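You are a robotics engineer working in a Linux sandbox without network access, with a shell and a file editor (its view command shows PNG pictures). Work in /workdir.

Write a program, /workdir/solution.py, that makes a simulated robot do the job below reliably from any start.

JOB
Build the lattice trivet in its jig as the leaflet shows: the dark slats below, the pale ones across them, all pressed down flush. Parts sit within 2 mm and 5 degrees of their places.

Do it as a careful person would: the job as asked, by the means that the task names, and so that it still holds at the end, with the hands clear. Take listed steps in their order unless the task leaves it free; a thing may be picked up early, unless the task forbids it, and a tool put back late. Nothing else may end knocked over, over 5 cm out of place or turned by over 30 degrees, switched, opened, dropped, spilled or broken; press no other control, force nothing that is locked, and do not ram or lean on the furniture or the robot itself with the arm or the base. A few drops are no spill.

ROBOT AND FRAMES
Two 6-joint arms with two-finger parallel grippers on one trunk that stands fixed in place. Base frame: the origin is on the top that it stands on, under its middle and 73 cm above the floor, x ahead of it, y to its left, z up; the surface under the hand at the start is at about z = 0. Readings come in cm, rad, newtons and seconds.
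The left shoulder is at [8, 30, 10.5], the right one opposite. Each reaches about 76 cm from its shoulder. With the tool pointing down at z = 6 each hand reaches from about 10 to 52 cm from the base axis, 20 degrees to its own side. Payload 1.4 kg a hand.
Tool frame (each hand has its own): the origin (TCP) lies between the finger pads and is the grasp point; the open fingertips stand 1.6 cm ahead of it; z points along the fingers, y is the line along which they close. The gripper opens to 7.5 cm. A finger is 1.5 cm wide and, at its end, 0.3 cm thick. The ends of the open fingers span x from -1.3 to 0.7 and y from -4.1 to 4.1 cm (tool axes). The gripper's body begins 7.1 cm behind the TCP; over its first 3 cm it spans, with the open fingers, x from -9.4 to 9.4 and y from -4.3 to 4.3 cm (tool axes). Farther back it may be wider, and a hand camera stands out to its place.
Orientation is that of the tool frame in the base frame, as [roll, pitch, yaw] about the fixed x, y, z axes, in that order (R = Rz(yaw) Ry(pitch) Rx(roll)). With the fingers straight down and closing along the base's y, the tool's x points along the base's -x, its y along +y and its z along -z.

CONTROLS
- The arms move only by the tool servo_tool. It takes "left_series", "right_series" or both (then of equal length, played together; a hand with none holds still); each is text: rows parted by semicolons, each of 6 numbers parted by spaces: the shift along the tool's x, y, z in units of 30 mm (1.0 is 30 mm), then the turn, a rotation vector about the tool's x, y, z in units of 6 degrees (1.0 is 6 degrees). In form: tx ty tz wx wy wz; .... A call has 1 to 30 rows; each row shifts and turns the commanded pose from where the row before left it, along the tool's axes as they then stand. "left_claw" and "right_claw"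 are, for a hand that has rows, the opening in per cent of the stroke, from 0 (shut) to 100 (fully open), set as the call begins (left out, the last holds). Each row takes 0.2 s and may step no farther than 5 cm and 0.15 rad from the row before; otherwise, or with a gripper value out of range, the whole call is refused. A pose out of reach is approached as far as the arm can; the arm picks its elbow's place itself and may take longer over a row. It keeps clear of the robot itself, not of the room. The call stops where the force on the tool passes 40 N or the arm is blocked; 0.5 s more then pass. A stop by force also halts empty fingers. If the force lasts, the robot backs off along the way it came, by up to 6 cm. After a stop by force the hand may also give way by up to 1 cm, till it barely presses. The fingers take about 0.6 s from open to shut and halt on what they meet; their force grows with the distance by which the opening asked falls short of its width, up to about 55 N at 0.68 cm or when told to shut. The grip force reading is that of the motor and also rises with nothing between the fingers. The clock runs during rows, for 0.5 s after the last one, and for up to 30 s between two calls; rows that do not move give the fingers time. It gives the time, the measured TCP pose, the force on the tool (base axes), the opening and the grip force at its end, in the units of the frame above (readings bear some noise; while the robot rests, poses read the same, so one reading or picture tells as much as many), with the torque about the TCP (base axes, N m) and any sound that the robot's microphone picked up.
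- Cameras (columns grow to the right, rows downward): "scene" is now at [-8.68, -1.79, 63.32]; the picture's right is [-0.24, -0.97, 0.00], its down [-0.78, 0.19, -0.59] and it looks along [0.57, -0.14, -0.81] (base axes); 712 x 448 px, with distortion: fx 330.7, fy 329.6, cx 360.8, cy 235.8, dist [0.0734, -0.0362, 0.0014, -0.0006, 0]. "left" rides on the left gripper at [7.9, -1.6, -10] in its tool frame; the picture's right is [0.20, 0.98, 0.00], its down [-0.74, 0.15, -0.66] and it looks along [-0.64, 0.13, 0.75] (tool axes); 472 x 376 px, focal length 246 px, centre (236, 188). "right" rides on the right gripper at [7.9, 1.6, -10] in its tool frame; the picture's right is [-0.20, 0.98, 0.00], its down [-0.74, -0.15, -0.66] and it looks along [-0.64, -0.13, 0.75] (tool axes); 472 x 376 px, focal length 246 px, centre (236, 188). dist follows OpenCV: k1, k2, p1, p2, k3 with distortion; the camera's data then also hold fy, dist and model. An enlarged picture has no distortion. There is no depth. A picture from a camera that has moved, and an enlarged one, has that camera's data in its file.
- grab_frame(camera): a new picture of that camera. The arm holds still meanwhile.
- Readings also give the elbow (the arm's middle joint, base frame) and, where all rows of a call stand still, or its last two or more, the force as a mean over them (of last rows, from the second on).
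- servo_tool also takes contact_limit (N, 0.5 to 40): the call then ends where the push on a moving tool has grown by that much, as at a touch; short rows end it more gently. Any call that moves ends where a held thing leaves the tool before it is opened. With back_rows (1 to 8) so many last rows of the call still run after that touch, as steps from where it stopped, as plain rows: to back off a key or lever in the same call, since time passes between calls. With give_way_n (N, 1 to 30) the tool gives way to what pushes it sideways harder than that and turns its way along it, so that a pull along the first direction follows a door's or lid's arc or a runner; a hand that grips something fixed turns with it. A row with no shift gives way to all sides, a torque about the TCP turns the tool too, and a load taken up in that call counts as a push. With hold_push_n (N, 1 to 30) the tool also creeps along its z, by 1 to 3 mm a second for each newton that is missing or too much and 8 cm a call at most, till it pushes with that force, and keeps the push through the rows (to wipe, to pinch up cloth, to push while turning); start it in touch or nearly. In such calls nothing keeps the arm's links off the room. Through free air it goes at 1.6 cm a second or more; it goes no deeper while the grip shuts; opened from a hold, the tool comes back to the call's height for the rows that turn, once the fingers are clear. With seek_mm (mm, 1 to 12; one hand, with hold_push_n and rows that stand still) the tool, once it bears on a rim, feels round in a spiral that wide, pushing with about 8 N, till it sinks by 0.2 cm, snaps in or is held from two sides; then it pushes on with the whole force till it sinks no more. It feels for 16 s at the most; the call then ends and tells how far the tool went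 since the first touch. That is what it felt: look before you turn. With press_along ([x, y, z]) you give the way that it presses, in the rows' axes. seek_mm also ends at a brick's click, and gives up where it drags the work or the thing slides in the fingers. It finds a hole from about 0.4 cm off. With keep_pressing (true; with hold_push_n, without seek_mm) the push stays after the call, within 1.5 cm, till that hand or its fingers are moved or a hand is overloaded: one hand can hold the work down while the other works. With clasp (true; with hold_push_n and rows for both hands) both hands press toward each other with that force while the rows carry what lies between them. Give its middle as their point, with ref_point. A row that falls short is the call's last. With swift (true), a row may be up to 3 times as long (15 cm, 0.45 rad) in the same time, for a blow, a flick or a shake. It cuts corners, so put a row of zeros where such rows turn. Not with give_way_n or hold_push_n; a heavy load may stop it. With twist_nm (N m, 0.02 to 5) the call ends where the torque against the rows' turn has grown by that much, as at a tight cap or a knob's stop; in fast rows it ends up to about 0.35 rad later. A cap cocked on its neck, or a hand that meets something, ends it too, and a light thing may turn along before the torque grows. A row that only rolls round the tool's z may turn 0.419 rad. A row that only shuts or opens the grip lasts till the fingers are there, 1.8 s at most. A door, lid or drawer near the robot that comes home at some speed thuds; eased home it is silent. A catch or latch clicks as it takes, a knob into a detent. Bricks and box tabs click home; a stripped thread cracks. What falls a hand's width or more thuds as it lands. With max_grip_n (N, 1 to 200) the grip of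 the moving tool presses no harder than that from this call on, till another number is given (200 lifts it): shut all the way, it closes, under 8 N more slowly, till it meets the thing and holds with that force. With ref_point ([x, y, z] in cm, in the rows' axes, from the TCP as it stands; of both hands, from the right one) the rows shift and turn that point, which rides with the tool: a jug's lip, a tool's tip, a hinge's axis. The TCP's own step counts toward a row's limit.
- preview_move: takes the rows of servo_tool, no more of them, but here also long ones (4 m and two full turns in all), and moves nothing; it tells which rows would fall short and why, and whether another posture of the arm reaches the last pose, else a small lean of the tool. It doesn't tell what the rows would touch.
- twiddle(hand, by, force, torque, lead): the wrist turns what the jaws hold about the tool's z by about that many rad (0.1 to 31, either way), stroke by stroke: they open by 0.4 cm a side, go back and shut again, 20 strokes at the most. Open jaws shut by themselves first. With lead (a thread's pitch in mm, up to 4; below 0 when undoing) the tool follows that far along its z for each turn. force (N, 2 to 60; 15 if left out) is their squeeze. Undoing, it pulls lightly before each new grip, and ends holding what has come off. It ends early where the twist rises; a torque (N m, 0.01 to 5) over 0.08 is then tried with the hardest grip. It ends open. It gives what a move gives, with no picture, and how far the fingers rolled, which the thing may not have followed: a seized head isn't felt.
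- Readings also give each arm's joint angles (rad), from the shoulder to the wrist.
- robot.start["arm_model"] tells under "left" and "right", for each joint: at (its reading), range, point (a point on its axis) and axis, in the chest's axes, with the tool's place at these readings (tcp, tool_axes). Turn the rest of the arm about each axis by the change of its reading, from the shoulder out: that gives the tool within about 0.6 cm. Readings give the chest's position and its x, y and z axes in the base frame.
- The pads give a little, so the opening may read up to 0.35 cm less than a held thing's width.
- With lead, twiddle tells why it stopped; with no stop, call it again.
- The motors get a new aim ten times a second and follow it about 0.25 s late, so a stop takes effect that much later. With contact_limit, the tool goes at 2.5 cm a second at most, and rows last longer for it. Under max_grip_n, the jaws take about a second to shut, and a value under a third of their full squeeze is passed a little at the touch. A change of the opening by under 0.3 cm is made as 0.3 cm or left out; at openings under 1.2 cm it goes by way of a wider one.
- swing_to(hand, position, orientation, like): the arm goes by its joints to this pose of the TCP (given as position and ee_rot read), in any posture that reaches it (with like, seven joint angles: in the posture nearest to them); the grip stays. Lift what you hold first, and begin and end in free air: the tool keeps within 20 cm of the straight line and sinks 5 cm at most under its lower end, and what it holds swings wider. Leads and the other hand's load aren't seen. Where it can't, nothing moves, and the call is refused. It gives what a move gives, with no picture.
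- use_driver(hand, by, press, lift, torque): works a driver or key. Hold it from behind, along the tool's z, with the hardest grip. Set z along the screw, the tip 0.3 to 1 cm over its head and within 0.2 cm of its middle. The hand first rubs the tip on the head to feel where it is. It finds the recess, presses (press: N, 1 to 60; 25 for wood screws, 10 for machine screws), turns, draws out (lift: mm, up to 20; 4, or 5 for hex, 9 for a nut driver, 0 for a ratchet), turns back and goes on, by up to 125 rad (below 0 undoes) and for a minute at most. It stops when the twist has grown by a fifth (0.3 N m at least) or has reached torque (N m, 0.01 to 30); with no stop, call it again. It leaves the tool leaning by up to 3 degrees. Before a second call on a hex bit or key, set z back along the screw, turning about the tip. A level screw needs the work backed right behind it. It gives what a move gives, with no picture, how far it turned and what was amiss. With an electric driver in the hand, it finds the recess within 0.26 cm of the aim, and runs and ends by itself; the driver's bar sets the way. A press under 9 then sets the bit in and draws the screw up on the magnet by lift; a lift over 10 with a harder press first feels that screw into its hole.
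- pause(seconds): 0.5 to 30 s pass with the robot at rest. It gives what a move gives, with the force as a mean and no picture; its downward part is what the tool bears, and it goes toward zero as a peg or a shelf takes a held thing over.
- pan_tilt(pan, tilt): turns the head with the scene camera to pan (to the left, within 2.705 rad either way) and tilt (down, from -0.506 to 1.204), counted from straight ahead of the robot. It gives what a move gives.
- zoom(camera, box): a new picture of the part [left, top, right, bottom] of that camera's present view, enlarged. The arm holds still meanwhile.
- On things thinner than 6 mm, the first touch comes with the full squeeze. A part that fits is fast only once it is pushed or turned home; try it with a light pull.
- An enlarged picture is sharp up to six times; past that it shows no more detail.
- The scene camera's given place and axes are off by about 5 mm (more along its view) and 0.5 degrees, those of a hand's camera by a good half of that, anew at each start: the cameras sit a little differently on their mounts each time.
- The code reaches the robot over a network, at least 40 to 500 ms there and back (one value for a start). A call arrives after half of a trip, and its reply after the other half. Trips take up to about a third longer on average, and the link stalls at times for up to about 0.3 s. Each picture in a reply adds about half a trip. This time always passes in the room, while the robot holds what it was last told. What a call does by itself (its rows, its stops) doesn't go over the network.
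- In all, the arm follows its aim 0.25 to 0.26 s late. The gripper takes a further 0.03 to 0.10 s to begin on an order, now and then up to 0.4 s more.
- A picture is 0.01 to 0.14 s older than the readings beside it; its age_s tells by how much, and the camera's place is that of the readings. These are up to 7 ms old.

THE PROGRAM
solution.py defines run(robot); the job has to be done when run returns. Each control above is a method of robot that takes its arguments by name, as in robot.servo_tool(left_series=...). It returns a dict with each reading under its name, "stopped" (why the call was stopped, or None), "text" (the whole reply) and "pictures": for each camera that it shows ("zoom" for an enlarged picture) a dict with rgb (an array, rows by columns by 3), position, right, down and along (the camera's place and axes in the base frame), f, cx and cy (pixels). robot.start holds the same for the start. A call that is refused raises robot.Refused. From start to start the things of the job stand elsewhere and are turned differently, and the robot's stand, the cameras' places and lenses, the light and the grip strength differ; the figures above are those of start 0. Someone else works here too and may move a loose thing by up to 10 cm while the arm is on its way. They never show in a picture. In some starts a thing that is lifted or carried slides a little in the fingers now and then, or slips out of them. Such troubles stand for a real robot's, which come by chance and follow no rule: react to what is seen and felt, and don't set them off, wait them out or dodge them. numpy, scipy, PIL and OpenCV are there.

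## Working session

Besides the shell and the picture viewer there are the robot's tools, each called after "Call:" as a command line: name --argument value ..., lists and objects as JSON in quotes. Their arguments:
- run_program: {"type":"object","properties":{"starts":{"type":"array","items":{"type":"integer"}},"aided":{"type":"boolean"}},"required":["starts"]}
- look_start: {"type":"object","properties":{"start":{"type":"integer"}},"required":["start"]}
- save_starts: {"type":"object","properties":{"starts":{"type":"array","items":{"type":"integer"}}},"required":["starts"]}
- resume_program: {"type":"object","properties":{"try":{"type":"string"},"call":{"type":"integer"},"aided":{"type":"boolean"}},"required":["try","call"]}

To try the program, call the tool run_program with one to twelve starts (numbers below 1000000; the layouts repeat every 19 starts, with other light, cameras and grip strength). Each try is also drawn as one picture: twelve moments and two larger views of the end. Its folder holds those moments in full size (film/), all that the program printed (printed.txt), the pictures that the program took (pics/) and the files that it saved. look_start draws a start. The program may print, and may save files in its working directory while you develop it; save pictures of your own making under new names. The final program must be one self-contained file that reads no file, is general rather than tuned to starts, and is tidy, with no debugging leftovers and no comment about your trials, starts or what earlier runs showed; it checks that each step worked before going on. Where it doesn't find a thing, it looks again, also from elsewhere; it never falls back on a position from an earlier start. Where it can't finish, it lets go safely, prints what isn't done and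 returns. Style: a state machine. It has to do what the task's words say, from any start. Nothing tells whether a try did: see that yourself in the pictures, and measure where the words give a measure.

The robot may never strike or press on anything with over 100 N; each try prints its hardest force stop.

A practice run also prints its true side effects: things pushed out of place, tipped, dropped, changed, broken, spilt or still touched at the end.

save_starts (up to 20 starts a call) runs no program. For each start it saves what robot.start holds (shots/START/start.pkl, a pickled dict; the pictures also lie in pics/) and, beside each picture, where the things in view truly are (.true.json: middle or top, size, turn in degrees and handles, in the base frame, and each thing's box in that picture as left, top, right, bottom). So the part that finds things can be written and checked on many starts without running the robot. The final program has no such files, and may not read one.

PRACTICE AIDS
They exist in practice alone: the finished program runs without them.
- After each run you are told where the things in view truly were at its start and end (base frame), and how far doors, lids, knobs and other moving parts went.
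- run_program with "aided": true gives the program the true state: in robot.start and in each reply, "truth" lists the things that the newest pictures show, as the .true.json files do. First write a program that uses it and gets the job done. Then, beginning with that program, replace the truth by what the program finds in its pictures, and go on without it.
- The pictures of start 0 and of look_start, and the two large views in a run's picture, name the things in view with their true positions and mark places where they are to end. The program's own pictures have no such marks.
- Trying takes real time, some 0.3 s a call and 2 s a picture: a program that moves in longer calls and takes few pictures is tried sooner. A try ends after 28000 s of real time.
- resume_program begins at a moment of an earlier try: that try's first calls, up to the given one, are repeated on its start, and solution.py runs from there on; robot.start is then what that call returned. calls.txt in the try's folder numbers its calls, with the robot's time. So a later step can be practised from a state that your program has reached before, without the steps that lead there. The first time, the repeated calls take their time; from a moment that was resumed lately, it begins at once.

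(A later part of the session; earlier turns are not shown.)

```bash
cd /workdir; cat src/20_vision.py src/30_survey.py
```

```text
# -------------------------------------------------------------------- vision

Fit = namedtuple('Fit', 'pose quality count')
Outline = namedtuple('Outline', 'points pixels inward cues weights')


def colour_cues(rgb):
    """Brightness, redness and blueness: their differences do not depend on the exposure."""
    logs = np.log(np.maximum(rgb, 0) + 6)
    return logs @ np.float32([[0.2, 3, -1], [0.8, -4.8, 0], [0, 1.8, 1]])


class View:
    """A picture with its camera's pose, in which things are fitted by their edges."""

    def __init__(self, picture, camera):
        self.rgb = picture['rgb'].astype(np.float32)
        self.focal = picture['f']
        self.centre = np.array([picture['cx'], picture['cy']]) - 0.5
        self.camera = camera
        self.hidden = np.zeros(self.rgb.shape[:2], np.uint8)
        self.blurs, self.fields = {}, {}

    def project(self, points, T=np.eye(4)):
        X = apply(inv(self.camera) @ T, points)
        return X[..., :2] / np.maximum(X[..., 2:], 0.5) * self.focal + self.centre

    def on_plane(self, pixels, z):
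        rays = np.c_[(pixels - self.centre) / self.focal, np.ones(len(pixels))] @ self.camera[:3, :3].T
        return self.camera[:3, 3] + rays * ((z - self.camera[2, 3]) / rays[:, 2:])

    def shows(self, pixels):
        size = np.array(self.hidden.shape[::-1])
        ij = np.clip(pixels, 0, size - 1).astype(int)
        return ((pixels > 3) & (pixels < size - 4)).all(-1) & (self.hidden[ij[..., 1], ij[..., 0]] == 0)

    def hide(self, points, margin=3):
        """Leaves out of all fits what lies behind the hull of these points."""
        hull = cv2.convexHull(np.clip(self.project(points), -5000, 5000).round().astype(np.int32))
        cv2.fillConvexPoly(self.hidden, hull, 1)
        cv2.polylines(self.hidden, [hull], True, 1, 2 * margin)
        self.fields = {}

    def blurred(self, sigma):
        if sigma not in self.blurs:
            self.blurs[sigma] = cv2.GaussianBlur(self.rgb, (0, 0), sigma)
        return self.blurs[sigma]

    def field(self, sigma):
        """Smoothed directions in which the three colour cues rise."""
        if sigma not in self.fields:
            cues = colour_cues(self.blurred(1.3))
            gx, gy = (cv2.Sobel(cues, cv2.CV_32F, *d, scale=1 / 8) for d in ((1, 0), (0, 1)))
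            power = gx * gx + gy * gy
            gain = np.sqrt(power) / (power + np.float32([0.03, 0.07, 0.03]) ** 2)
            gain[self.hidden > 0] = 0
            self.fields[sigma] = [cv2.GaussianBlur(g * gain, (0, 0), sigma) for g in (gx, gy)]
        return self.fields[sigma]

    def outline(self, shape, T, others=()):
        """The visible edge points of a thing, and how the colour should change across each.

        A list of things in place of the shape is taken as one rigid whole.
        """
        if isinstance(shape, list):
            parts = [Thing(part.shape, T @ part.pose) for part in shape]
            lines = [self.outline(*part, without(parts, part) + list(others)) for part in parts]
            lines = [line._replace(points=apply(part.pose, line.points)) for line, part in zip(lines, shape)]
            return Outline(*map(np.concatenate, zip(*lines)))
        point, along, face_a, face_b, bevel = np.split(shape.edges, [3, 6, 9, 12], 1)
        eye = apply(inv(T), self.camera[:3, 3])
        ray = unit(eye - point)
        front_a, front_b = (ray * face_a).sum(1) > 0, (ray * face_b).sum(1) > 0
        crease = front_a & front_b
        up_a, up_b = face_a @ T[2, :3], face_b @ T[2, :3]
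        first = np.where(crease, up_a >= up_b, front_a)[:, None]
        face, other = np.where(first, face_a, face_b), np.where(first, face_b, face_a)
        across = unit(np.cross(along, ray))
        lean = abs((across * face).sum(1)) - abs((across * other).sum(1))
        share = np.where(crease, 0.5 * (shape.look != 'pale'), lean < 0)[:, None]
        point = point - bevel * (share * face + (1 - share) * other)
        pixels = self.project(point, T)
        keep = (front_a | front_b) & self.shows(pixels)
        inner = shape.boxes + [[0.1], [-0.1]]
        keep &= ~crosses(point, eye, inner)
        for thing in others:
            M = inv(thing.pose) @ T
            keep &= ~crosses(apply(M, point + 0.3 * ray), apply(M, eye), thing.shape.boxes + [[-0.1], [0.1]])
        point, pixels, face, other, along, ray = (a[keep] for a in (point, pixels, face, other, along, ray))
        tangent = unit(self.project(point + 0.01 * along, T) - pixels)
        inward = np.c_[-tangent[:, 1], tangent[:, 0]]
        inward *= np.sign((inward * (self.project(point - 0.01 * other, T) - pixels)).sum(1))[:, None]
        top = face @ T[2, :3] > 0.7
        free = ~crease[keep] & ~crosses(point, point - 30 * ray, inner)
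        cues, weights = np.zeros((len(point), 3), np.float32), np.ones(len(point))
        if shape.look == 'dark':
            cues[free, 1], cues[top & ~free, 0] = 1, 1
            weights[~free] = 0.4
        elif shape.look == 'pale':
            cues[top, 0] = 1
            weights[~top] = 0.5
        else:
            cues[:] = {'jig': (1, 0, 0), 'leaflet': (1, 0, 0), 'board': (0, 0, 1), 'finger': (-1, 0, 0)}[shape.look]
        return Outline(point, pixels, inward, cues, weights)

    def edges_near(self, line, radius):
        """For each outline point, the offset of the likeliest edge in the picture and its merit."""
        sigma = 0.7 if radius < 5 else 1.4
        step, span = 0.7 * sigma, 4
        count = int(2.5 * radius / step) + span
        offsets = np.arange(-count, count + 1) * step
        xy = (line.pixels[:, None] + offsets[:, None] * line.inward[:, None]).astype(np.float32)
        rgb = cv2.remap(self.blurred(sigma), xy, None, cv2.INTER_CUBIC, borderMode=cv2.BORDER_REPLICATE)
        cues = colour_cues(rgb)
        change = cues[:, 2 * span:] - cues[:, :-2 * span]
        contrast = np.where(line.cues.any(1)[:, None], (change * line.cues[:, None]).sum(2), abs(change).max(2))
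        contrast = np.maximum(contrast, 0) ** 2
        slope = np.linalg.norm(rgb[:, 2:] - rgb[:, :-2], axis=2)[:, span - 2:2 - span]
        a, b, c = slope[:, :-2], slope[:, 1:-1], slope[:, 2:]
        merit = ((b >= a) & (b > c)) * contrast / (contrast + 0.12 ** 2) * b / (b + 5)
        found = offsets[span:-span] + step * 0.5 * (a - c) / np.minimum(a - 2 * b + c, -1e-6)
        best = np.arange(len(rgb)), (merit * np.exp(-0.5 * (found / radius) ** 2)).argmax(1)
        return found[best] * (merit[best] > 0), merit[best]

    def jacobian(self, line, T):
        """How far the outline points move across their edges with a small motion of the thing."""
        M = inv(self.camera) @ T
        X = apply(M, line.points)
        g = np.c_[line.inward, -(line.inward * X[:, :2]).sum(1) / X[:, 2]] * self.focal / X[:, 2:] @ M[:3, :3]
        return np.c_[g, np.cross(line.points, g)]

    def search(self, shape, guesses, shifts, others=(), sigma=2.5, keep=3):
        """The best few of the guessed poses, each tried with all the shifts (base frame)."""
        gx, gy = self.field(sigma)
        found = []
        for T in guesses:
            line = self.outline(shape, T, others)
            use = line.cues.any(1)
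            if use.sum() < 10:
                continue
            pixels = self.project(apply(T, line.points[use]) + shifts[:, None]).astype(np.float32)
            nx, ny = line.inward[use].T.astype(np.float32)[..., None] * line.cues[use] * line.weights[use, None]
            score = sum((cv2.remap(g, pixels, None, cv2.INTER_NEAREST) * n).sum((1, 2)) for g, n in ((gx, nx), (gy, ny)))
            for _ in range(keep):
                k = score.argmax()
                found.append((score[k] / np.sqrt(use.sum()), pose(shifts[k]) @ T))
                score[np.linalg.norm(shifts - shifts[k], axis=1) < 0.8] = -np.inf
        return [T for _, T in sorted(found, key=lambda f: -f[0])[:keep]]

    def refine(self, shape, T, spread, others=(), radii=(6, 4, 3, 2, 1.5, 1), prior=None):
        """Fits a thing's pose; spread tells how far it may lie from the prior, in its own axes."""
        prior = T if prior is None else prior
        stiffness = np.diag(1 / np.square(spread))
        for radius in radii:
            line = self.outline(shape, T, others)
            if len(line.points) < 10:
                return Fit(T, 0, 0)
            offsets, merit = self.edges_near(line, radius)
            J, pull, d = self.jacobian(line, T), to_vector(inv(T) @ prior), np.zeros(6)
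            for _ in range(5):
                w = line.weights * merit / (1 + (2 * (offsets - J @ d) / radius) ** 2) ** 2
                d = np.linalg.solve(J.T @ (J * w[:, None]) + stiffness, J.T @ (w * offsets) + stiffness @ pull)
            T = T @ from_vector(d)
        match = merit * np.exp(-0.5 * (offsets - J @ d) ** 2)
        return Fit(T, np.average(match, weights=line.weights), line.weights.sum())

    def across_view(self, reach, step):
        """A grid of shifts at right angles to the line of sight."""
        return grid(self.camera[:3, 0], reach, self.camera[:3, 1], reach, step)


def grid(axis_a, reach_a, axis_b, reach_b, step):
    a, b = np.meshgrid(*(np.arange(-(r // step), r // step + 1) * step for r in (reach_a, reach_b)))
    return a.reshape(-1, 1) * axis_a + b.reshape(-1, 1) * axis_b


def best_fit(fits):
    return max(fits, key=lambda fit: fit.quality * np.sqrt(fit.count), default=Fit(None, 0, 0))


def camera_pose(picture):
    U, _, V = np.linalg.svd(np.c_[picture['right'], picture['down'], picture['along']])
    return pose(picture['position'], U @ V)


# ------------------------------------------------------- finding the things

CELL = 0.25
AREA = (6, 70, -66, 70)
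ROLLS = np.arange(4) * np.pi / 2
BAR_LEVEL = 2.5
GOOD_JIG, GOOD_HELD, GOOD_SLAT, SURE_SLAT = 0.4, 0.35, 0.45, 0.65


def stitch(tiles, camera, focal=900):
    """One view from several enlargements of the same camera, with their exposures matched."""
    spans = np.array([(np.array([(0, 0), t['rgb'].shape[1::-1]]) - (t['cx'], t['cy'])) * focal / t['f'] for t in tiles])
    low, size = spans[:, 0].min(0), np.ptp(spans.reshape(-1, 2), axis=0).astype(int)
    total, weight = np.zeros((size[1], size[0], 3), np.float32), np.zeros((size[1], size[0]), np.float32)
    for tile, span in zip(tiles, spans):
        scale = focal / tile['f']
        warp = np.c_[np.eye(2) * scale, span[0] - low + (scale - 1) / 2]
        rgb = cv2.warpAffine(tile['rgb'].astype(np.float32), warp, size, flags=cv2.INTER_CUBIC)
        fade = np.outer(*(np.clip(np.minimum(np.arange(n), np.arange(n)[::-1]) - 3, 0, 40) for n in tile['rgb'].shape[:2]))
        share = cv2.warpAffine(fade.astype(np.float32), warp, size)
        both = (share > 1) & (weight > 1)
        if both.any():
            rgb *= np.median((total[both].sum(1) / weight[both] + 1) / (rgb[both].sum(1) + 1))
        total += rgb * share[..., None]
        weight += share
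    view = View({'rgb': total / np.maximum(weight, 1e-3)[..., None], 'f': focal, 'cx': -low[0], 'cy': -low[1]}, camera)
    view.hidden = cv2.dilate((weight < 1).astype(np.uint8), np.ones((7, 7)))
    return view


def from_above(view, z):
    """Colour cues of the work area as if seen from above, with the mask of what the view shows."""
    x, y = np.meshgrid(np.arange(*AREA[:2], CELL), np.arange(*AREA[2:], CELL))
    pixels = view.project(np.dstack([x, y, np.full_like(x, z)])).astype(np.float32)
    return colour_cues(cv2.remap(view.blurred(0.7), pixels, None, cv2.INTER_LINEAR)), view.shows(pixels)


def cell_place(column, row, z):
    return np.array([AREA[0] + column * CELL, AREA[2] + row * CELL, z])


def colour_at(view, points):
    pixels = view.project(points)
    column, row = pixels[view.shows(pixels)].round().astype(int).T
    return np.median(colour_cues(view.blurred(0.7)[row, column]), axis=0) if len(row) else np.full(3, np.nan)


def jig_colour(view, jig):
    line = view.outline(JIG, jig)
    rim_points = line.points[(abs(line.points[:, :2]) > (12.9, 10.4)).any(1)]
    return colour_at(view, apply(jig, rim_points * 0.94))


def fit_jig(view, guess, reach, turns=(0,), seated=(), others=(), spread=(2, 2, 2, 0.1, 0.1, 0.1), keep=4):
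    """Fits the jig, together with the slats that sit in it, near a guessed pose."""
    whole = assembly(seated)
    guesses = view.search(whole, [guess @ turn('z', a) for a in turns], view.across_view(reach, 0.25), others, keep=keep)
    return best_fit(view.refine(whole, T, spread, others, radii=(8, 6, 4, 3, 2, 1.5, 1, 1)) for T in guesses)


def find_jig(view, seated=()):
    """The jig is the one large yellowish thing in the work area."""
    cues, shown = from_above(view, JIG_TOP)
    cues -= np.median(cues[shown], axis=0)
    yellow = shown & (cues[..., 2] < -0.12) & (cues[..., 1] < 0.15)
    mass = cv2.GaussianBlur(yellow.astype(np.float32), (0, 0), 6 / CELL)
    return fit_jig(view, pose(cell_place(*cv2.minMaxLoc(mass)[3], JIG_TOP)), 6, np.arange(0, 180, 4) * DEG, seated)


def find_boards(view, jig):
    cues, shown = from_above(view, BOARD_TOP)
    blue = shown & (cues[..., 2] > jig_colour(view, jig)[2] + 0.5)
    blue = cv2.morphologyEx(blue.astype(np.uint8), cv2.MORPH_OPEN, np.ones((3, 3)))
    mass = cv2.GaussianBlur(blue.astype(np.float32), (0, 0), 8 / CELL)
    boards, others = [], [Thing(JIG, jig)]
    for _ in range(3):
        cell = cv2.minMaxLoc(mass)[3]
        cv2.circle(mass, cell, int(22 / CELL), 0, -1)
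        guesses = [pose(cell_place(*cell, BOARD_TOP), rot('z', a)) for a in np.arange(0, 180, 3) * DEG]
        fit = best_fit(view.refine(BOARD, T, [2, 2, 0.02, 0.002, 0.002, 0.1], others)
                       for T in view.search(BOARD, guesses, grid(EX, 7, EY, 7, 0.4), others))
        if fit.quality > 0.4 and all(np.linalg.norm(fit.pose[:3, 3] - b.pose[:3, 3]) > 20 for b in boards):
            boards.append(fit)
    return [Thing(BOARD, fit.pose) for fit in sorted(boards, key=lambda f: -f.quality * f.count)[:2]]


def find_leaflet(view, jig):
    guesses = [pose([60, jig[1, 3], 0], rot('z', a) @ rot('y', -LEAFLET_SLOPE)) for a in np.arange(-8, 9, 2) * DEG]
    fit = best_fit(view.refine(LEAFLET, T, [1, 1, 1, 0.05, 0.05, 0.05])
                   for T in view.search(LEAFLET, guesses, grid(EX, 18, EY, 12, 0.4), [Thing(JIG, jig)]))
    return [Thing(LEAFLET, fit.pose)] if fit.quality > 0.3 else []


def ground_under(points, things):
    """Height of what lies at each of the points: the table or one of the things."""
    z = np.zeros(len(points))
    for thing in things:
        M = inv(thing.pose)
        start, down = apply(M, points * [1, 1, 0])[:, None], M[:3, 2] + 1e-9
        a, b = (thing.shape.boxes[:, 0] - start) / down, (thing.shape.boxes[:, 1] - start) / down
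        bottom, top = np.minimum(a, b).max(2), np.maximum(a, b).min(2)
        z = np.maximum(z, np.where(bottom < top, top, 0).max(1))
    return z


def rest_poses(kind, centre, yaw, roll, things):
    """How a slat may come to rest on the things: level, or tipped over an edge."""
    s = np.linspace(-kind.length / 2, kind.length / 2, 41)
    z = ground_under(centre + s[:, None] * rot('z', yaw)[:, 0], things)
    slopes = np.tan(np.r_[0, np.arange(-35, 35.1, 0.5) * DEG])
    heights = (z - slopes[:, None] * s).max(1)
    picks = {np.argmin(heights + slopes * off + 1e-6 * abs(slopes)) for off in (-0.7, 0.7)}
    half = (HIGH if abs(np.cos(roll)) > 0.5 else THICK) / 2
    return [pose([*centre[:2], heights[k] + half], rot('z', yaw) @ rot('y', -np.arctan(slopes[k])) @ rot('x', roll))
            for k in picks]


def slat_map(cues, look, reference):
    """High where the colour is that of a slat; the reference is the jig's colour in the same camera."""
    light, red, blue = np.moveaxis(cues - reference, -1, 0)
    if look == 'dark':
        return np.clip(red, 0, 0.6) - 0.3 * np.maximum(abs(blue + 0.2) - 0.4, 0)
    return light - np.maximum(red - 0.05, 0) - 1.5 * np.maximum(abs(blue - 0.35) - 0.15, 0)


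def bar_scores(view, kind, reference):
    """For each cell of the work area, how much it looks like the middle of such a slat, and at which heading."""
    cues, shown = from_above(view, BAR_LEVEL)
    image = slat_map(cues, kind.look, reference).astype(np.float32)
    half, side, size = round(kind.length / 2 / CELL), round(2.2 / CELL), int(np.hypot(*image.shape))
    best, angles = np.zeros(image.shape, np.float32), np.zeros(image.shape)
    image[~shown] = np.median(image[shown]) if shown.any() else 0
    ground = cv2.medianBlur(np.clip(image * 80 + 160, 0, 255).astype(np.uint8), 49) / np.float32(80) - 2
    image = np.maximum(image, ground)
    for angle in range(0, 180, 3):
        warp = cv2.getRotationMatrix2D((image.shape[1] / 2, image.shape[0] / 2), angle, 1)
        warp[:, 2] += (size - np.array(image.shape[::-1])) / 2
        strip = cv2.blur(cv2.warpAffine(image, warp, (size, size), borderMode=cv2.BORDER_REPLICATE), (9, 4))
        ridge = strip - np.maximum(np.roll(strip, side, 0), np.roll(strip, -side, 0))
        ridge /= abs(ridge) + 0.4
        beyond = np.maximum(np.roll(ridge, half + 6, 1), np.roll(ridge, -half - 6, 1))
        score = cv2.blur(ridge, (2 * half - 3, 1)) - 0.15 * np.maximum(beyond, 0)
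        score = cv2.warpAffine(score, warp, image.shape[::-1], flags=cv2.WARP_INVERSE_MAP | cv2.INTER_LINEAR)
        angles[score > best] = angle * DEG
        best = np.maximum(best, score)
    return best * shown, angles


def strike_out(scores, view, slat):
    ends = view.on_plane(view.project(np.outer([-0.5, 0.5], EX * slat.shape.length), slat.pose), BAR_LEVEL)
    cells = ((ends[:, :2] - AREA[::2]) / CELL).round().astype(int)
    cv2.line(scores, *map(tuple, cells.tolist()), 0, round(3.4 / CELL))


def has_slat_colour(view, kind, T, reference):
    teeth = kind.boxes[1:, :, 0].mean(1)[:, None] + np.linspace(-0.6, 0.6, 5)
    points = apply(T, teeth.reshape(-1, 1) * EX) + EZ * (abs(T[2, 1]) * THICK + abs(T[2, 2]) * HIGH) / 2
    light, red, blue = colour_at(view, points) - reference
    return red > 0.25 and blue > -0.7 if kind.look == 'dark' else red < 0.15 and 0.1 < blue < 0.75 and light > -0.5


def fit_bar(view, kind, place, yaw, things):
    """The best fit of a slat, in any of its four attitudes, to a bar seen at this place."""
    guesses, fits = [], []
    for level in (0, BOARD_TOP, JIG_TOP, JIG_TOP + SEAT + HIGH / 2):
        for roll in ROLLS:
            half = (HIGH if abs(np.cos(roll)) > 0.5 else THICK) / 2
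            centre = view.on_plane(view.project(place[None]), level + half * (1 if kind.look == 'dark' else 1.8))[0]
            guesses += [(roll, T) for T in rest_poses(kind, centre, yaw, roll, things) if abs(T[2, 3] - half - level) < 1.2]
    way = rot('z', yaw)
    shifts = grid(way[:, 0], 2.4, way[:, 1], 1.2, 0.2)
    for roll in ROLLS:
        tried = [T @ pose(R=T[:3, :3].T @ rot('z', a * DEG) @ T[:3, :3])
                 for r, T in guesses if r == roll for a in (-6, -3, 0, 3, 6)]
        for T in view.search(kind, tried, shifts, things, sigma=1.8, keep=2):
            fits.append((view.refine(kind, T, rest_spread(T, 0.4, 0.05), things, radii=(3, 2, 1.5)), roll))
    settled = []
    for fit, roll in sorted(fits, key=lambda f: -f[0].quality * np.sqrt(f[0].count))[:3]:
        pixel = view.project(fit.pose[None, :3, 3])
        for dz in (-0.6, 0, 0.6):
            centre = view.on_plane(pixel, fit.pose[2, 3] + dz)[0]
            for T in rest_poses(kind, centre, heading(fit.pose), roll, things):
                T[:3, 3] = view.on_plane(pixel, T[2, 3])[0]
                if not any(abs(T - S).max() < 0.01 for S in settled):
                    settled.append(T)
    settled += [T @ turn('x', a * DEG) for T in settled if abs(T[2, 0]) > 0.01 for a in (-12, 12)]
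    return best_fit(view.refine(kind, T, rest_spread(T, 0.08, 0.01), things, radii=(4, 3, 2, 1.5, 1)) for T in settled)


def rest_spread(T, height, tilt):
    """The spread for fitting a slat that is free to slide and turn, but hardly to rise or tilt."""
    roll = 0.1 if abs(T[2, 0]) > 0.01 else tilt
    return [1, 1, height, roll, tilt, 0.1] if abs(T[2, 2]) > 0.7 else [1, height, 1, roll, 0.1, tilt]


def overlap(a, b):
    """The share of slat a that runs along slat b."""
    s = np.linspace(-0.5, 0.5, 21)[:, None] * a.shape.length * EX
    return (box_distance(apply(inv(b.pose) @ a.pose, s), b.shape.boxes) < 0.8).mean()


def find_slats(view, wanted, reference, things):
    """Finds the wanted slats (a list of kinds, the long ones first) besides the known things."""
    fits, known = [], [t for t in things if isinstance(t.shape, Slat)]
    for thing in things:
        if thing.shape is LEAFLET:
            view.hide(apply(thing.pose, [(0, -21, 0), (0, 21, 0), (31, 21, 0), (31, -21, 0)]))
    for kind in dict.fromkeys(wanted):
        scores, angles = bar_scores(view, kind, reference)
        for slat in known + [slat for fit, slat in fits if fit.quality > SURE_SLAT]:
            strike_out(scores, view, slat)
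        for _ in range(wanted.count(kind) + 6):
            sure = sum(slat.shape is kind and fit.quality > SURE_SLAT for fit, slat in fits)
            if scores.max() < 0.06 or sure >= wanted.count(kind):
                break
            cell = cv2.minMaxLoc(scores)[3]
            place, yaw = cell_place(*cell, BAR_LEVEL), angles[cell[::-1]]
            cv2.ellipse(scores, cell, (round(4 / CELL), round(1.5 / CELL)), yaw / DEG, 0, 360, 0, -1)
            fit = fit_bar(view, kind, place, yaw, things)
            if fit.quality > GOOD_SLAT and has_slat_colour(view, kind, fit.pose, reference):
                slat = Thing(kind, fit.pose)
                if all(overlap(slat, other) < 0.4 or fit.quality > f.quality for f, other in fits):
                    fits = [(f, o) for f, o in fits if o.shape is not kind or overlap(slat, o) < 0.4] + [(fit, slat)]
                if fit.quality > SURE_SLAT:
                    strike_out(scores, view, slat)
    found = []
    for _, slat in sorted(fits, key=lambda f: -f[0].quality * f[0].count ** 0.3):
        spare = wanted.count(slat.shape) - sum(t.shape is slat.shape for t in found)
        if spare and all(overlap(slat, t) < 0.4 for t in found + known):
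            found.append(slat)
    return found


def fit_lying(view, slat, things):
    """Fits a slat near the place where it was last seen to lie."""
    kind, T = slat
    guesses = [pose(T[:3, 3], rot('z', a * DEG) @ T[:3, :3]) for a in (-3, 0, 3)]
    guesses = view.search(kind, guesses, grid(T[:3, 0], 10, rot('z', heading(T)) @ EY, 1.5, 0.15), things, keep=4)
    return best_fit(view.refine(kind, G, rest_spread(G, 0.3, 0.03), things) for G in guesses)


def fit_held(view, slat, tool):
    """Fits the slat in a hand: it may have slid and turned between the pads, but stays parallel to them."""
    kind, T = slat
    axes = abs(T[:3, :3].T @ tool[:3, :3])
    firm, free = (np.r_[axes @ [shift, 0.05, shift], axes @ [0.01, pitch, 0.008]] for shift, pitch in ((0.3, 0.004), (0.6, 0.08)))
    steady = view.refine(kind, T, firm)
    guesses = [tool @ turn('y', a * DEG) @ inv(tool) @ T for a in range(-24, 25, 6)]
    guesses = view.search(kind, guesses, grid(tool[:3, 0], 4.5, tool[:3, 2], 1.2, 0.15))
    slid = best_fit(view.refine(kind, G, free) for G in guesses)
    return slid if slid.quality > steady.quality + 0.04 else steady


def fit_slot(view, slot, jig, others):
    """Fits a slat in or just above its slot."""
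    T = jig @ slot.pose
    guesses = view.search(slot.kind, [T], grid(T[:3, 0], 0.5, EZ, 2.3, 0.15), others)
    return best_fit(view.refine(slot.kind, G, [0.15, 0.1, 0.4, 0.02, 0.02, 0.01], others, radii=(4, 3, 2, 1.5, 1))
                    for G in guesses + [T])


def end_offsets(kind, T, place):
    """How far the ends of a slat at T lie from those of one at the place: along, across and above."""
    ends = np.outer([-0.5, 0.5], EX * kind.length)
    return apply(inv(place) @ T, ends) - ends


def is_seated(fit, slot, jig):
    if fit.quality < GOOD_SLAT:
        return False
    offsets = end_offsets(slot.kind, fit.pose, jig @ slot.pose)
    return abs(offsets[:, :2]).max() < 0.3 and offsets[:, 2].mean() < 0.22 and offsets[:, 2].max() < 0.4


class Head:
    """The scene camera; its pose is corrected once, by the jig standing level on the table."""

    PANS = (0.05, 0.45, -0.35)

    def __init__(self, robot):
        self.robot, self.correction = robot, None

    def look(self, pan):
        """A sharp view of the work area, put together from enlargements."""
        self.robot.pan_tilt(pan=pan, tilt=0.97)
        picture = self.robot.grab_frame(camera='scene')['pictures']['scene']
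        whole, tiles = View(picture, camera_pose(picture)), []
        for xs, ys in itertools.product(((8, 36), (32, 62)), ((-62, -18), (-22, 24), (20, 66))):
            pixels = whole.project(list(itertools.product(xs, ys, (0, 5))))
            box = np.clip([pixels.min(0), pixels.max(0)], 0, whole.hidden.shape[::-1]).astype(int)
            if np.ptp(box, axis=0).min() > 40:
                tiles.append(self.robot.zoom(camera='scene', box=box.ravel().tolist())['pictures']['zoom'])
        return stitch(tiles, camera_pose(tiles[0]) @ (pose() if self.correction is None else self.correction))

    def level(self, view, jig):
        """Corrects the view so that the jig, as fitted in it, stands on the table; returns its pose."""
        if self.correction is None:
            true = levelled(jig, JIG_TOP)
            self.correction = inv(view.camera) @ true @ inv(jig) @ view.camera
        else:
            true = levelled(pose(view.on_plane(view.project(jig[None, :3, 3]), JIG_TOP)[0], jig[:3, :3]), JIG_TOP)
        view.camera = true @ inv(jig) @ view.camera
        return true
```

```bash
cd /workdir; cat src/40_arm.py src/50_plan.py
```

```text
# ------------------------------------------------------------------- the arms

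LIMITS = np.array([[-2.58, -1.536, 0.035, -1.536, 0.035, -2.059], [3.02, 2.06, 3.05, 1.536, 3.107, 2.059]])
PARKED = np.array([-1.7, 0.15, 1.45, 1.4, np.pi / 2, 0])
DOWN = pose(R=np.diag([-1.0, 1, -1]))
OPEN, TIP = 7.5, 1.6
MOST_LEAD = 2 * DEG
UPPER_ARM, FOREARM, WRIST, HAND = 26.4, np.array([-6, 0, 24.5]), 7.4, np.array([4.4, 0, 16.62])

# Sections of a finger: z in the tool frame, its ends along x and its thickness.
FINGER = np.array([(1.6, -0.55, 0.62, 0.27), (1.1, -0.95, 0.64, 0.33), (0.6, -1.35, 0.65, 0.42), (0, -1.85, 0.65, 0.52),
                   (-1.15, -2.8, 0.66, 0.72), (-2.3, -3.9, 0.7, 1.2), (-4.6, -6.8, 1.0, 2.2), (-6.5, -9.4, 1.5, 2.9)])


def make_fingertips():
    """The outline of the open fingers as the hand camera sees it."""
    edges = []
    for side in (-1, 1):
        a, b, c, d, e, f = np.array([(0.55, 0, 1.6), (-0.53, 0, 1.62), (-2.57, 0, -0.93), (0.64, 0.27, 1.42),
                                     (0.66, 0.72, -1.15), (0.69, 2.15, -4.63)]) * [1, side, 1] + EY * side * OPEN / 2
        edges += [(a, b, -side * EY, EZ, 0), (b, c, -side * EY, unit(EZ - EX), 0),
                  (d, e, EX, side * EY, 0), (e, f, EX, side * EY, 0)]
    return Shape('finger', edges, [[(-9, -4, -30), (0, 4, -20)]], spacing=0.15)


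FINGERTIPS = make_fingertips()
FIXTURES = [Thing(Shape('robot', [], [[(-6, -6, 0), (6, 6, 60)], [(-3, 21, 0), (13, 39, 16)], [(-3, -39, 0), (13, -21, 16)],
                                      [(-3, 19, 0), (14, 41, 0.6)], [(-3, -41, 0), (14, -19, 0.6)]]), pose())]


def finger_points(gap, side):
    return np.array([(x, side * (gap / 2 + y), z) for z, low, high, thick in FINGER
                     for x in np.linspace(low, high, 2 + int(min(high - low, 4) / 0.9)) for y in (0, thick)])


def hand_points(gap):
    body = list(itertools.product(np.linspace(-9.4, 9.4, 7), (-4.3, 0, 4.3), (-7.1, -11.5)))
    return np.vstack([finger_points(gap, -1), finger_points(gap, 1), body])


def hand_shape(gap):
    fingers = [[(low, min(side * gap / 2, side * (gap / 2 + thick)), z), (high, max(side * gap / 2, side * (gap / 2 + thick)), front)]
               for front, (z, low, high, thick) in zip(FINGER[:, 0], FINGER[1:]) for side in (-1, 1)]
    return Shape('robot', [], fingers + [[(-9.4, -4.3, -11.5), (9.9, 4.3, -6.5)], [(-9, -4.3, -21), (0, 4.3, -11.5)]])


def slat_points(kind):
    along = np.linspace(-kind.length / 2, kind.length / 2, int(kind.length) + 1)
    return np.array(list(itertools.product(along, (-THICK / 2, THICK / 2), (-HIGH / 2, HIGH / 2))))


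def distance_from(things, points, radii=0.0):
    """How far the points (or balls) keep from the things and the table."""
    nearest = (points[:, 2] - radii).min()
    for thing in things:
        local, boxes = apply(inv(thing.pose), points), thing.shape.boxes
        rough = box_distance(local, np.array([[boxes[:, 0].min(0), boxes[:, 1].max(0)]])) - radii
        close = rough < min(nearest, 3)
        if close.any():
            nearest = min(nearest, (box_distance(local[close], boxes) - (radii + 0 * rough)[close]).min())
    return min(nearest, 3)


class Trouble(Exception):
    """A step did not work as planned."""


class Arm:
    """One arm: its readings, the model that turns them into true poses, and its moves."""

    ERROR_SPREAD = np.array([0.035] * 6 + [0.01] * 3 + [0.8, 0.8, 0.15, 0.002, 0.002] + [0.05] * 3 + [0.004] * 3)

    def __init__(self, robot, name):
        self.robot, self.name, self.side = robot, name, 1 if name == 'left' else -1
        along = unit(np.array([-0.643, 0.134 * self.side, 0.754]))
        right = unit(np.cross(EZ, along)) * -1
        self.fingertip_mount = pose([7.89, -1.655 * self.side, -9.885], np.c_[right, np.cross(along, right), along])
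        self.errors = np.zeros(len(self.ERROR_SPREAD))
        self.sightings, self.reference = [], None
        self.load = None
        self.take(robot.start)
        self.aim = self.joints

    # Kinematics as the motors see them.

    def links(self, q):
        """The elbow, the two wrist joints and the tool's pose."""
        R = rot('z', -self.side * q[0])
        elbow = [6, 30 * self.side, 10.5] + R @ (2 * EX + rot('y', q[1]) @ EZ * UPPER_ARM)
        pitch = elbow + R @ rot('y', q[1] + q[2]) @ FOREARM
        R = R @ rot('y', q[1] + q[2] + q[3])
        wrist = pitch + R @ EZ * WRIST
        R = R @ rot('x', self.side * (np.pi / 2 - q[4])) @ rot('z', -self.side * q[5])
        return elbow, pitch, wrist, pose(wrist + R @ HAND, R)

    def nominal(self, q):
        return self.links(q)[-1]

    def solve(self, T):
        w = T[:3, 3] - T[:3, :3] @ HAND - [6, 30 * self.side, 10.5]
        azimuth = np.arctan2(w[1], w[0])
        R = rot('z', -azimuth) @ T[:3, :3]
        pitch = np.arctan2(R[0, 2], R[2, 2]) % (2 * np.pi)
        out, up = np.hypot(*w[:2]) - 2 - WRIST * np.sin(pitch), w[2] - WRIST * np.cos(pitch)
        forearm = np.linalg.norm(FOREARM)
        cosine = (out ** 2 + up ** 2 - UPPER_ARM ** 2 - forearm ** 2) / (2 * UPPER_ARM * forearm)
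        bend = np.arccos(np.clip(cosine, -1, 1))
        shoulder = np.arctan2(out, up) - np.arctan2(forearm * np.sin(bend), UPPER_ARM + forearm * np.cos(bend))
        elbow = bend - np.arctan2(FOREARM[0], FOREARM[2])
        return np.array([-self.side * azimuth, shoulder, elbow, pitch - shoulder - elbow,
                         np.pi / 2 + self.side * np.arcsin(R[1, 2]), -self.side * np.arctan2(R[1, 0], R[1, 1])])

    # The true pose: joint offsets, sag, the base's place and the camera's mount are estimated.

    def bends(self, q, errors):
        fore = np.sin(q[1] + q[2] - 0.24)
        return errors[:6] + np.r_[0, errors[6:9] * [np.sin(q[1]) + 0.7 * fore, fore, np.sin(q[1:4].sum())], 0, 0]

    def tool_at(self, q, errors=None):
        errors = self.errors if errors is None else errors
        return from_vector(np.r_[errors[9:14], 0]) @ self.nominal(q + self.bends(q, errors))

    def mount(self, errors=None):
        return from_vector((self.errors if errors is None else errors)[14:]) @ self.fingertip_mount

    def joints_for(self, T):
        q = self.solve(inv(from_vector(np.r_[self.errors[9:14], 0])) @ T)
        return q - self.bends(q - self.bends(q, self.errors), self.errors)

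    def margin(self, q):
        """How far the posture keeps from the ends of the joints' travel and from a stretched elbow."""
        return min((q - LIMITS[0]).min(), (LIMITS[1] - q).min(), (q[2] - 0.5) / 3, (2.7 - q[2]) / 3)

    @property
    def tool(self):
        return self.tool_at(self.joints)

    @property
    def quarter(self):
        """The attitude that the slat in the hand has when the tool points down."""
        return quarter_turns(-self.load.pose[2, :3])

    def calibrate(self, camera):
        """Refits the model to all true camera poses seen so far, the present one included."""
        self.sightings.append((self.joints, camera))

        def misfit(errors):
            gaps = [to_vector(inv(self.tool_at(q, errors)) @ seen @ inv(self.mount(errors))) for q, seen in self.sightings]
            return np.r_[np.ravel(gaps / np.array([0.06, 0.06, 0.06, 0.003, 0.003, 0.005])), errors / self.ERROR_SPREAD]

        self.errors = least_squares(misfit, self.errors, x_scale=self.ERROR_SPREAD).x

    # The hand camera.

    def look(self):
        """A picture from the hand camera, with the hand itself left out of all fits."""
        picture = self.robot.grab_frame(camera=self.name)['pictures'][self.name]
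        if not self.sightings:
            view = View(picture, self.fingertip_mount)
            guesses = view.search(FINGERTIPS, [pose()], view.across_view(1.4, 0.08))
            fit = best_fit(view.refine(FINGERTIPS, T, [0.4] * 3 + [0.004] * 3, prior=pose()) for T in guesses)
            if fit.quality > 0.5:
                self.fingertip_mount = inv(fit.pose) @ self.fingertip_mount
        view = View(picture, self.tool @ self.mount())
        for side in (-1, 1):
            points = finger_points(self.gap, side)
            for part in (points[:, 2] > -1.2, points[:, 2] < -1.1):
                view.hide(apply(self.tool, points[part]))
        view.hidden[285:] = 1
        return view

    # Keeping clear.

    def clearance(self, q, things, gap, load=None):
        """How far the arm, with the fingers so far open and a slat in them, keeps from the things."""
        T = self.tool_at(q)
        elbow, pitch, wrist, _ = self.links(q)
        balls = np.vstack([np.linspace(elbow, pitch, 5), wrist, apply(T, [-4.4, 0, -13])])
        points = hand_points(gap)
        if load:
            points = np.vstack([points, apply(load.pose, slat_points(load.shape))])
        things = things + FIXTURES
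        return min(distance_from(things, apply(T, points)), distance_from(things, balls, 4.5))

    def as_things(self, q, gap):
        """The arm in this posture as something that the other arm has to keep clear of."""
        elbow, pitch, wrist, _ = self.links(q)
        balls = np.vstack([np.linspace(elbow, pitch, 5), wrist])
        return [Thing(hand_shape(gap), self.tool_at(q)), Thing(Shape('robot', [], [(b - 4, b + 4) for b in balls]), pose())]

    def raised(self, q, height):
        """The posture that much higher; the tool leans outward and draws back where the arm needs it."""
        T = pose(EZ * height) @ self.tool_at(q)
        out = rot('z', -self.side * q[0])
        lean = back = 0
        for _ in range(60):
            R = out @ rot('y', -lean) @ out.T @ T[:3, :3]
            higher = self.joints_for(pose(T[:3, 3] - back * out[:, 0], R))
            if higher[3] > LIMITS[1, 3] - 0.03:
                lean += 1.5 * DEG
            elif higher[2] < min(q[2], 0.6) - 0.05:
                back += 0.2
            else:
                break
        return higher

    def between(self, a, b, pace=1.0):
        """Postures along the straight way through joint space, about a row apart."""
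        d = to_vector(inv(self.nominal(a)) @ self.nominal(b))
        count = max(np.linalg.norm(d[:3]) / 2.8, np.linalg.norm(d[3:]) / 0.1, abs(b - a).max() / 0.08) / pace
        return list(np.linspace(a, b, int(count) + 2)[1:])

    def is_free(self, path, things, gap, need):
        return all(self.margin(q) > -0.015 and self.clearance(q, things, gap, self.load) > need for q in path)

    def exits(self, q, things, gap):
        """Free ways from a posture into the open: upward, or back along the tool, and on to the folded arm."""
        need = min(self.clearance(q, things, gap, self.load) - 0.3, 1.0)
        heights = np.arange(1.5, 17, 1.5)
        ways = [[q]]
        for chain in ((self.raised(q, h) for h in heights),
                      (self.joints_for(self.tool_at(q) @ pose(-EZ * h)) for h in heights)):
            chain = list(itertools.takewhile(lambda p: self.is_free([p], things, gap, need), chain))
            ways += [[q] + chain[:n] for n in sorted({2, 3, 5, 7, len(chain)}) if 0 < n <= len(chain)]
        for way in ways[::-1]:
            fold = self.between(way[-1], np.r_[q[0], PARKED[1:5], q[5]])
            if self.is_free(fold, things, gap, need):
                return ways + [way + fold]
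        return ways

    def route(self, goal, things, gap):
        """A free way to the goal: straight if it can be, else out, across and in."""
        pairs = list(itertools.product(self.exits(self.aim, things, gap), self.exits(goal, things, gap)))
        pairs.sort(key=lambda pair: len(pair[0]) + len(pair[1]))
        for need in (2.4, 1.0):
            for out, back in pairs:
                across = self.between(out[-1], back[-1])
                if self.is_free([out[-1]] + across[::-1], things, gap, need):
                    return out[1:] + across + back[-2::-1]
        raise Trouble('no free way for the %s arm' % self.name)

    # Moving.

    def take(self, reply):
        read = lambda key: reply['%s_%s' % (self.name, key)]
        self.joints = self.solve(pose(read('position'), Rotation.from_euler('xyz', read('ee_rot')).as_matrix()))
        self.gap, self.force = read('finger_gap'), np.array(read('wrist_force'))

    def send(self, path, gap=None, **options):
        """One call that runs through the postures, one a row. Returns why it was stopped, if it was."""
        poses = [self.nominal(q) for q in [self.aim] + path]
        rows = [to_vector(inv(a) @ b) / np.repeat([3, 6 * DEG], 3) for a, b in zip(poses, poses[1:])]
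        options[self.name + '_series'] = '; '.join(' '.join('%.5f' % v for v in row) for row in rows)
        if gap is not None:
            options[self.name + '_claw'] = float(np.clip(gap / OPEN * 100, 0, 100))
        reply = self.robot.servo_tool(**options)
        self.take(reply)
        stopped = reply['stopped'] or next((key for key in reply if 'out of reach' in key), None)
        self.aim = self.joints if stopped else path[-1]
        return stopped

    def follow(self, path, gap=None, rest=1):
        """Runs through the postures and rests for some rows. Raises Trouble if the arm was stopped on the way."""
        steps = [self.aim]
        for q in path:
            steps += self.between(steps[-1], np.clip(q, LIMITS[0] + 0.004, LIMITS[1] - 0.004), pace=1.15)
        steps = steps[1:] + steps[-1:] * rest
        for first in range(0, len(steps), 30):
            stopped = self.send(steps[first:first + 30], gap)
            if stopped:
                raise Trouble('the %s arm was stopped (%s)' % (self.name, stopped))

    def set_gap(self, gap):
        self.follow([], gap, rest=4)

    def travel(self, goal, things, gap=None):
        self.follow(self.route(goal, things, max(self.gap, gap or 0)), gap, rest=2)

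    def slide_to(self, T, gap=None, step=0.8):
        """Moves the tool along a straight line, keeping the lead that the command has over the readings."""
        lead = np.clip(self.aim - self.joints, -MOST_LEAD / 2, MOST_LEAD / 2)
        start = self.tool
        d = to_vector(inv(start) @ T)
        count = int(max(np.linalg.norm(d[:3]), np.linalg.norm(d[3:]) * 20) / step) + 1
        self.follow([self.joints_for(start @ from_vector(d * k / count)) + lead for k in range(1, count + 1)], gap, rest=2)

    def settle(self, T, points, tolerance, rounds=4):
        """Corrects for friction until these points of the tool stand over the places that they have at T."""
        goal = self.joints_for(T)
        for _ in range(rounds):
            miss = apply(self.tool, points) - apply(T, points)
            if np.linalg.norm(miss * [1, 1, 0.25], axis=1).max() < tolerance:
                break
            self.follow([goal + np.clip(self.aim - self.joints, -MOST_LEAD, MOST_LEAD)])

    def seek(self):
        """Presses down and feels round in a small spiral till the thing in the hand sinks."""
        self.send([self.aim] * 2, hold_push_n=6, seek_mm=4, press_along=(-self.tool[2, :3]).tolist())
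        self.aim = self.joints
# ------------------------------------------------------------------ planning

Pick = namedtuple('Pick', 'cost arm slat grip opening')
Drag = namedtuple('Drag', 'arm slat touch shift')
Handover = namedtuple('Handover', 'place grip')
LEANS = np.array([-20, -12, -5, 3, 10, 17, 24, 31]) * DEG
RELEASE, RECEIVE, STAND_OFF = 2.8, 3.6, 5.5
HALF_TURN = turn('z', np.pi)


def quarter_turns(up):
    """By how many quarter turns a slat is rolled from the way it sits in the trivet, given 'up' in its axes."""
    return int(np.round(np.arctan2(up[1], up[2]) / (np.pi / 2))) % 4


def attitude(T):
    return quarter_turns(T[2, :3])


def width(quarter):
    return HIGH if quarter % 2 else THICK


def grip_pose(quarter, along, way, lean, depth):
    """The tool's pose in the slat's frame, for a grip from above on a slat in this attitude."""
    off_centre = depth * (np.tan(39 * DEG - lean) - np.tan(lean)) / 2
    tip = [along - way * off_centre, 0, width(quarter + 1) / 2 - depth + 0.55 * abs(np.sin(lean))]
    return turn('x', -quarter * np.pi / 2) @ pose(tip) @ turn('z', np.pi * (way < 0)) @ turn('y', -lean) @ DOWN @ pose(-EZ * TIP)


def grips(kind, quarter, depths=None):
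    """Grips on the teeth of a slat, the best first, with their costs; the hand camera should see the slat's end."""
    depths = depths or ((0.9, 0.7) if quarter % 2 else (1.2, 1.0, 0.8))
    found = []
    for along, way, lean, depth in itertools.product(kind.boxes[1:, :, 0].mean(1), (1, -1), LEANS, depths):
        in_view = kind.length / 2 + way * along
        cost = 0.12 * abs(along) + 1.5 * abs(lean - 3 * DEG) + 2 * (depths[0] - depth) + 2 * (in_view < 4)
        found.append((cost + 1.5 * (kind.look == 'pale' and in_view > 6.5), grip_pose(quarter, along, way, lean, depth)))
    return sorted(found, key=lambda f: f[0])


def stance_cost(arm, T, things, gap, least=0.15):
    """How awkward it is for the arm to come straight down to this pose; infinite if it cannot."""
    q = arm.joints_for(T)
    margin = arm.margin(q)
    if margin < 0.2 * least or arm.margin(arm.joints_for(pose(EZ * 3) @ T)) < 0.2 * least:
        return np.inf
    clear = arm.clearance(q, things, gap)
    if clear < least:
        return np.inf
    reach = np.hypot(T[0, 3] - 6, T[1, 3] - 30 * arm.side)
    return 10 * max(0.15 - margin, 0) + 4 * max(0.5 - clear, 0) + 0.6 * abs(q[4] - np.pi / 2) + 0.03 * reach


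def pick_ups(arm, slat, things):
    """The ways in which the arm can take hold of the slat where it lies."""
    quarter = attitude(slat.pose)
    for cost, grip in grips(slat.shape, quarter):
        for play in (1.5, 0.8):
            stance = stance_cost(arm, slat.pose @ grip, things, width(quarter) + play)
            if stance < np.inf:
                yield Pick(cost + stance + 1.5 - play, arm, slat, grip, width(quarter) + play)
                break


def best_seat(arm, grip, slots, jig, things, least=0.15):
    """The cost, slot and pose in the jig's frame with which the arm sets a slat best that it holds by this grip."""
    seats = [(stance_cost(arm, jig @ place @ grip, things, RELEASE, least), slot, place)
             for slot in slots for place in (slot.pose, slot.pose @ HALF_TURN)]
    return min(seats, key=lambda seat: seat[0], default=(np.inf, None, None))


def seating_grips(arm, slots, jig, things):
    """The grips with which the arm can set a slat into one of the slots, the best first."""
    costs = [(cost + best_seat(arm, grip, slots, jig, things)[0], grip) for cost, grip in grips(slots[0].kind, 0, (1.2,))]
    return sorted((c for c in costs if c[0] < np.inf), key=lambda c: c[0])


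def cheapest(options, further_cost):
    """The option whose own cost (its first item) and further cost are least together, or None."""
    best, least = None, np.inf
    for option in sorted(options, key=lambda o: o[0]):
        if option[0] >= least:
            break
        total = option[0] + further_cost(option)
        if total < least:
            best, least = option, total
    return best


def free_places(kind, quarter, things):
    """Poses in which a slat can be put down on level ground with room around it."""
    x, y = np.meshgrid(np.arange(-10, 70, 0.5), np.arange(-60, 60, 0.5), indexing='ij')
    ground = ground_under(np.c_[x.ravel(), y.ravel(), 0 * x.ravel()], things + FIXTURES).reshape(x.shape)
    footprint = grid(EX, kind.length / 2 + 1.5, EY, 2.6, 0.65)
    for cx, cy, yaw in itertools.product(range(15, 46, 3), range(-33, 34, 3), np.arange(0, 360, 20) * DEG):
        T = pose([cx, cy, 0], rot('z', yaw))
        i, j = ((apply(T, footprint)[:, :2] + [10, 60]) * 2).round().astype(int).T
        low, high = ground[i, j].min(), ground[i, j].max()
        if high - low < 0.1 and high < BOARD_TOP + 0.1:
            yield pose(EZ * (low + width(quarter + 1) / 2)) @ T @ turn('x', quarter * np.pi / 2)


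def plan_lay(arm, things, next_grips=()):
    """Where the arm puts its slat down, so that one of the next grips (cost, arm, grip), if any, can take it up."""
    grip, quarter = inv(arm.load.pose), arm.quarter
    places = [(stance_cost(arm, T @ grip, things, width(quarter) + 1.5, 0.1), T)
              for T in free_places(arm.load.shape, quarter, things)]

    def taking_up(place):
        return min((cost + stance_cost(taker, place[1] @ way @ other, things, RELEASE, 0.35)
                    for cost, taker, other in next_grips for way in (pose(), HALF_TURN)), default=0)

    best = cheapest(places, taking_up)


def plan_handover(giver, held, taker, options, things, random):
    """Where the giver holds out its slat (held is its pose in the hand), and by which of the grips it is taken."""
    grip, gap = inv(held.pose), width(quarter_turns(-held.pose[2, :3]))
    hand = Thing(hand_shape(gap + 1.6), grip)
    lift = pose(EZ * 50)
    options = [(cost, other) for cost, other in options if all(
        distance_from([Thing(a.shape, lift @ a.pose)], apply(lift @ T, hand_points(opening))) > 0.9
        for a, T, opening in ((hand, other, RECEIVE), (Thing(hand_shape(RECEIVE), other), grip, gap + 1.6)))][:12]

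    def strain(arm, T):
        margin = min(arm.margin(arm.solve(T @ pose(-EZ * back))) for back in (0, STAND_OFF + 1))
        return 0.2 / margin + T[2, 2] if margin > 0.1 else np.inf

    found = []
    for R in Rotation.random(1500, random_state=random).as_matrix():
        place = pose(random.uniform([20, -12, 11], [40, 12, 24]), R)
        own = strain(giver, place @ grip) + 0.1 * place[2, 3]
        if own < np.inf:
            found += [(own + cost + strain(taker, place @ other), place, other) for cost, other in options]
    for cost, place, other in sorted(found, key=lambda f: f[0])[:60]:
        q = giver.joints_for(place @ grip)
        if cost < np.inf and giver.clearance(q, things, OPEN, held) > 2.9 and all(
                taker.clearance(taker.joints_for(place @ other @ pose(-EZ * back)), things, opening) > 2.9
                and taker.clearance(taker.joints_for(place @ other @ pose(-EZ * back)), giver.as_things(q, gap), opening) > 0.8
                for back, opening in ((0, RECEIVE), (STAND_OFF, OPEN))):
            return Handover(place, other)
    return None


def plan_drag(arms, slat, things):
    """How shut fingertips, pressed on a slat, can draw it to where there is room to grip it."""
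    quarter, points = attitude(slat.pose), slat_points(slat.shape)
    above = EZ * 0.3
    room = min(distance_from(things, apply(slat.pose, points) + above), 0.2) - 0.15
    for length, angle in itertools.product((2, 3.5, 6, 9, 13), np.array([90, 270, 135, 225, 45, 315, 180, 0]) * DEG):
        shift = rot('z', heading(slat.pose) + angle) @ EX * length
        if any(distance_from(things, apply(slat.pose, points) + above + k * shift) < room for k in np.linspace(0, 1, 9)):
            continue
        moved = Thing(slat.shape, pose(shift) @ slat.pose)
        if not any(next(pick_ups(arm, moved, things), None) for arm in arms):
            continue
        touches = [(cost + max(stance_cost(arm, T @ grip, things, 0.2) for T in (slat.pose, moved.pose)), arm, grip)
                   for arm in arms for cost, grip in grips(slat.shape, quarter, (-0.01,))]
        best = cheapest(touches, lambda touch: 0)
        if best:
            return Drag(best[1], slat, best[2], shift)
    return None


def search_postures(arm, things):
    """Postures from which the hand camera looks over the table on its side."""
    for azimuth, out in itertools.product(np.arange(-60, 91, 30) * DEG, (20, 34)):
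        R = rot('z', -arm.side * azimuth)
        q = arm.joints_for(pose([6, 30 * arm.side, 14] + out * R[:, 0], R @ rot('y', -10 * DEG)) @ DOWN)
        if arm.margin(q) > 0.02 and arm.clearance(q, things, OPEN) >= 3:
            yield q


def calibration_postures(arm, jig, things, count=5):
    """Postures that look at the jig and differ from one another as much as they can."""
    out = jig[:2, 3] - [6, 30 * arm.side]
    postures = []
    for lean, tilt, spin, back in itertools.product((0, 15, 30, 40), (-20, 0, 20), (-90, -45, 0, 45, 90), (11, 14)):
        T = (pose(jig[:3, 3], rot('z', np.arctan2(out[1], out[0])) @ rot('y', -lean * DEG) @ rot('x', tilt * DEG))
             @ turn('z', spin * DEG) @ DOWN @ pose([-2, 0, -back]))
        q = arm.joints_for(T)
        if arm.margin(q) > 0.05 and apply(T, hand_points(OPEN))[:, 2].min() > 9 and arm.clearance(q, things, OPEN) >= 3:
            postures.append((q, T[2, 2] + abs(spin) / 200))
    if not postures:
        raise Trouble('the jig is out of reach of the %s arm' % arm.name)
    chosen = [min(postures, key=lambda p: p[1])[0]]
    while len(chosen) < count:
        chosen.append(max((q for q, _ in postures), key=lambda q: min(
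            np.linalg.norm((q - c) * [2, 2, 1, 1, 1, 0.4]) for c in chosen)))
    return chosen[:1] + sorted(chosen[1:], key=lambda q: q[5])
```

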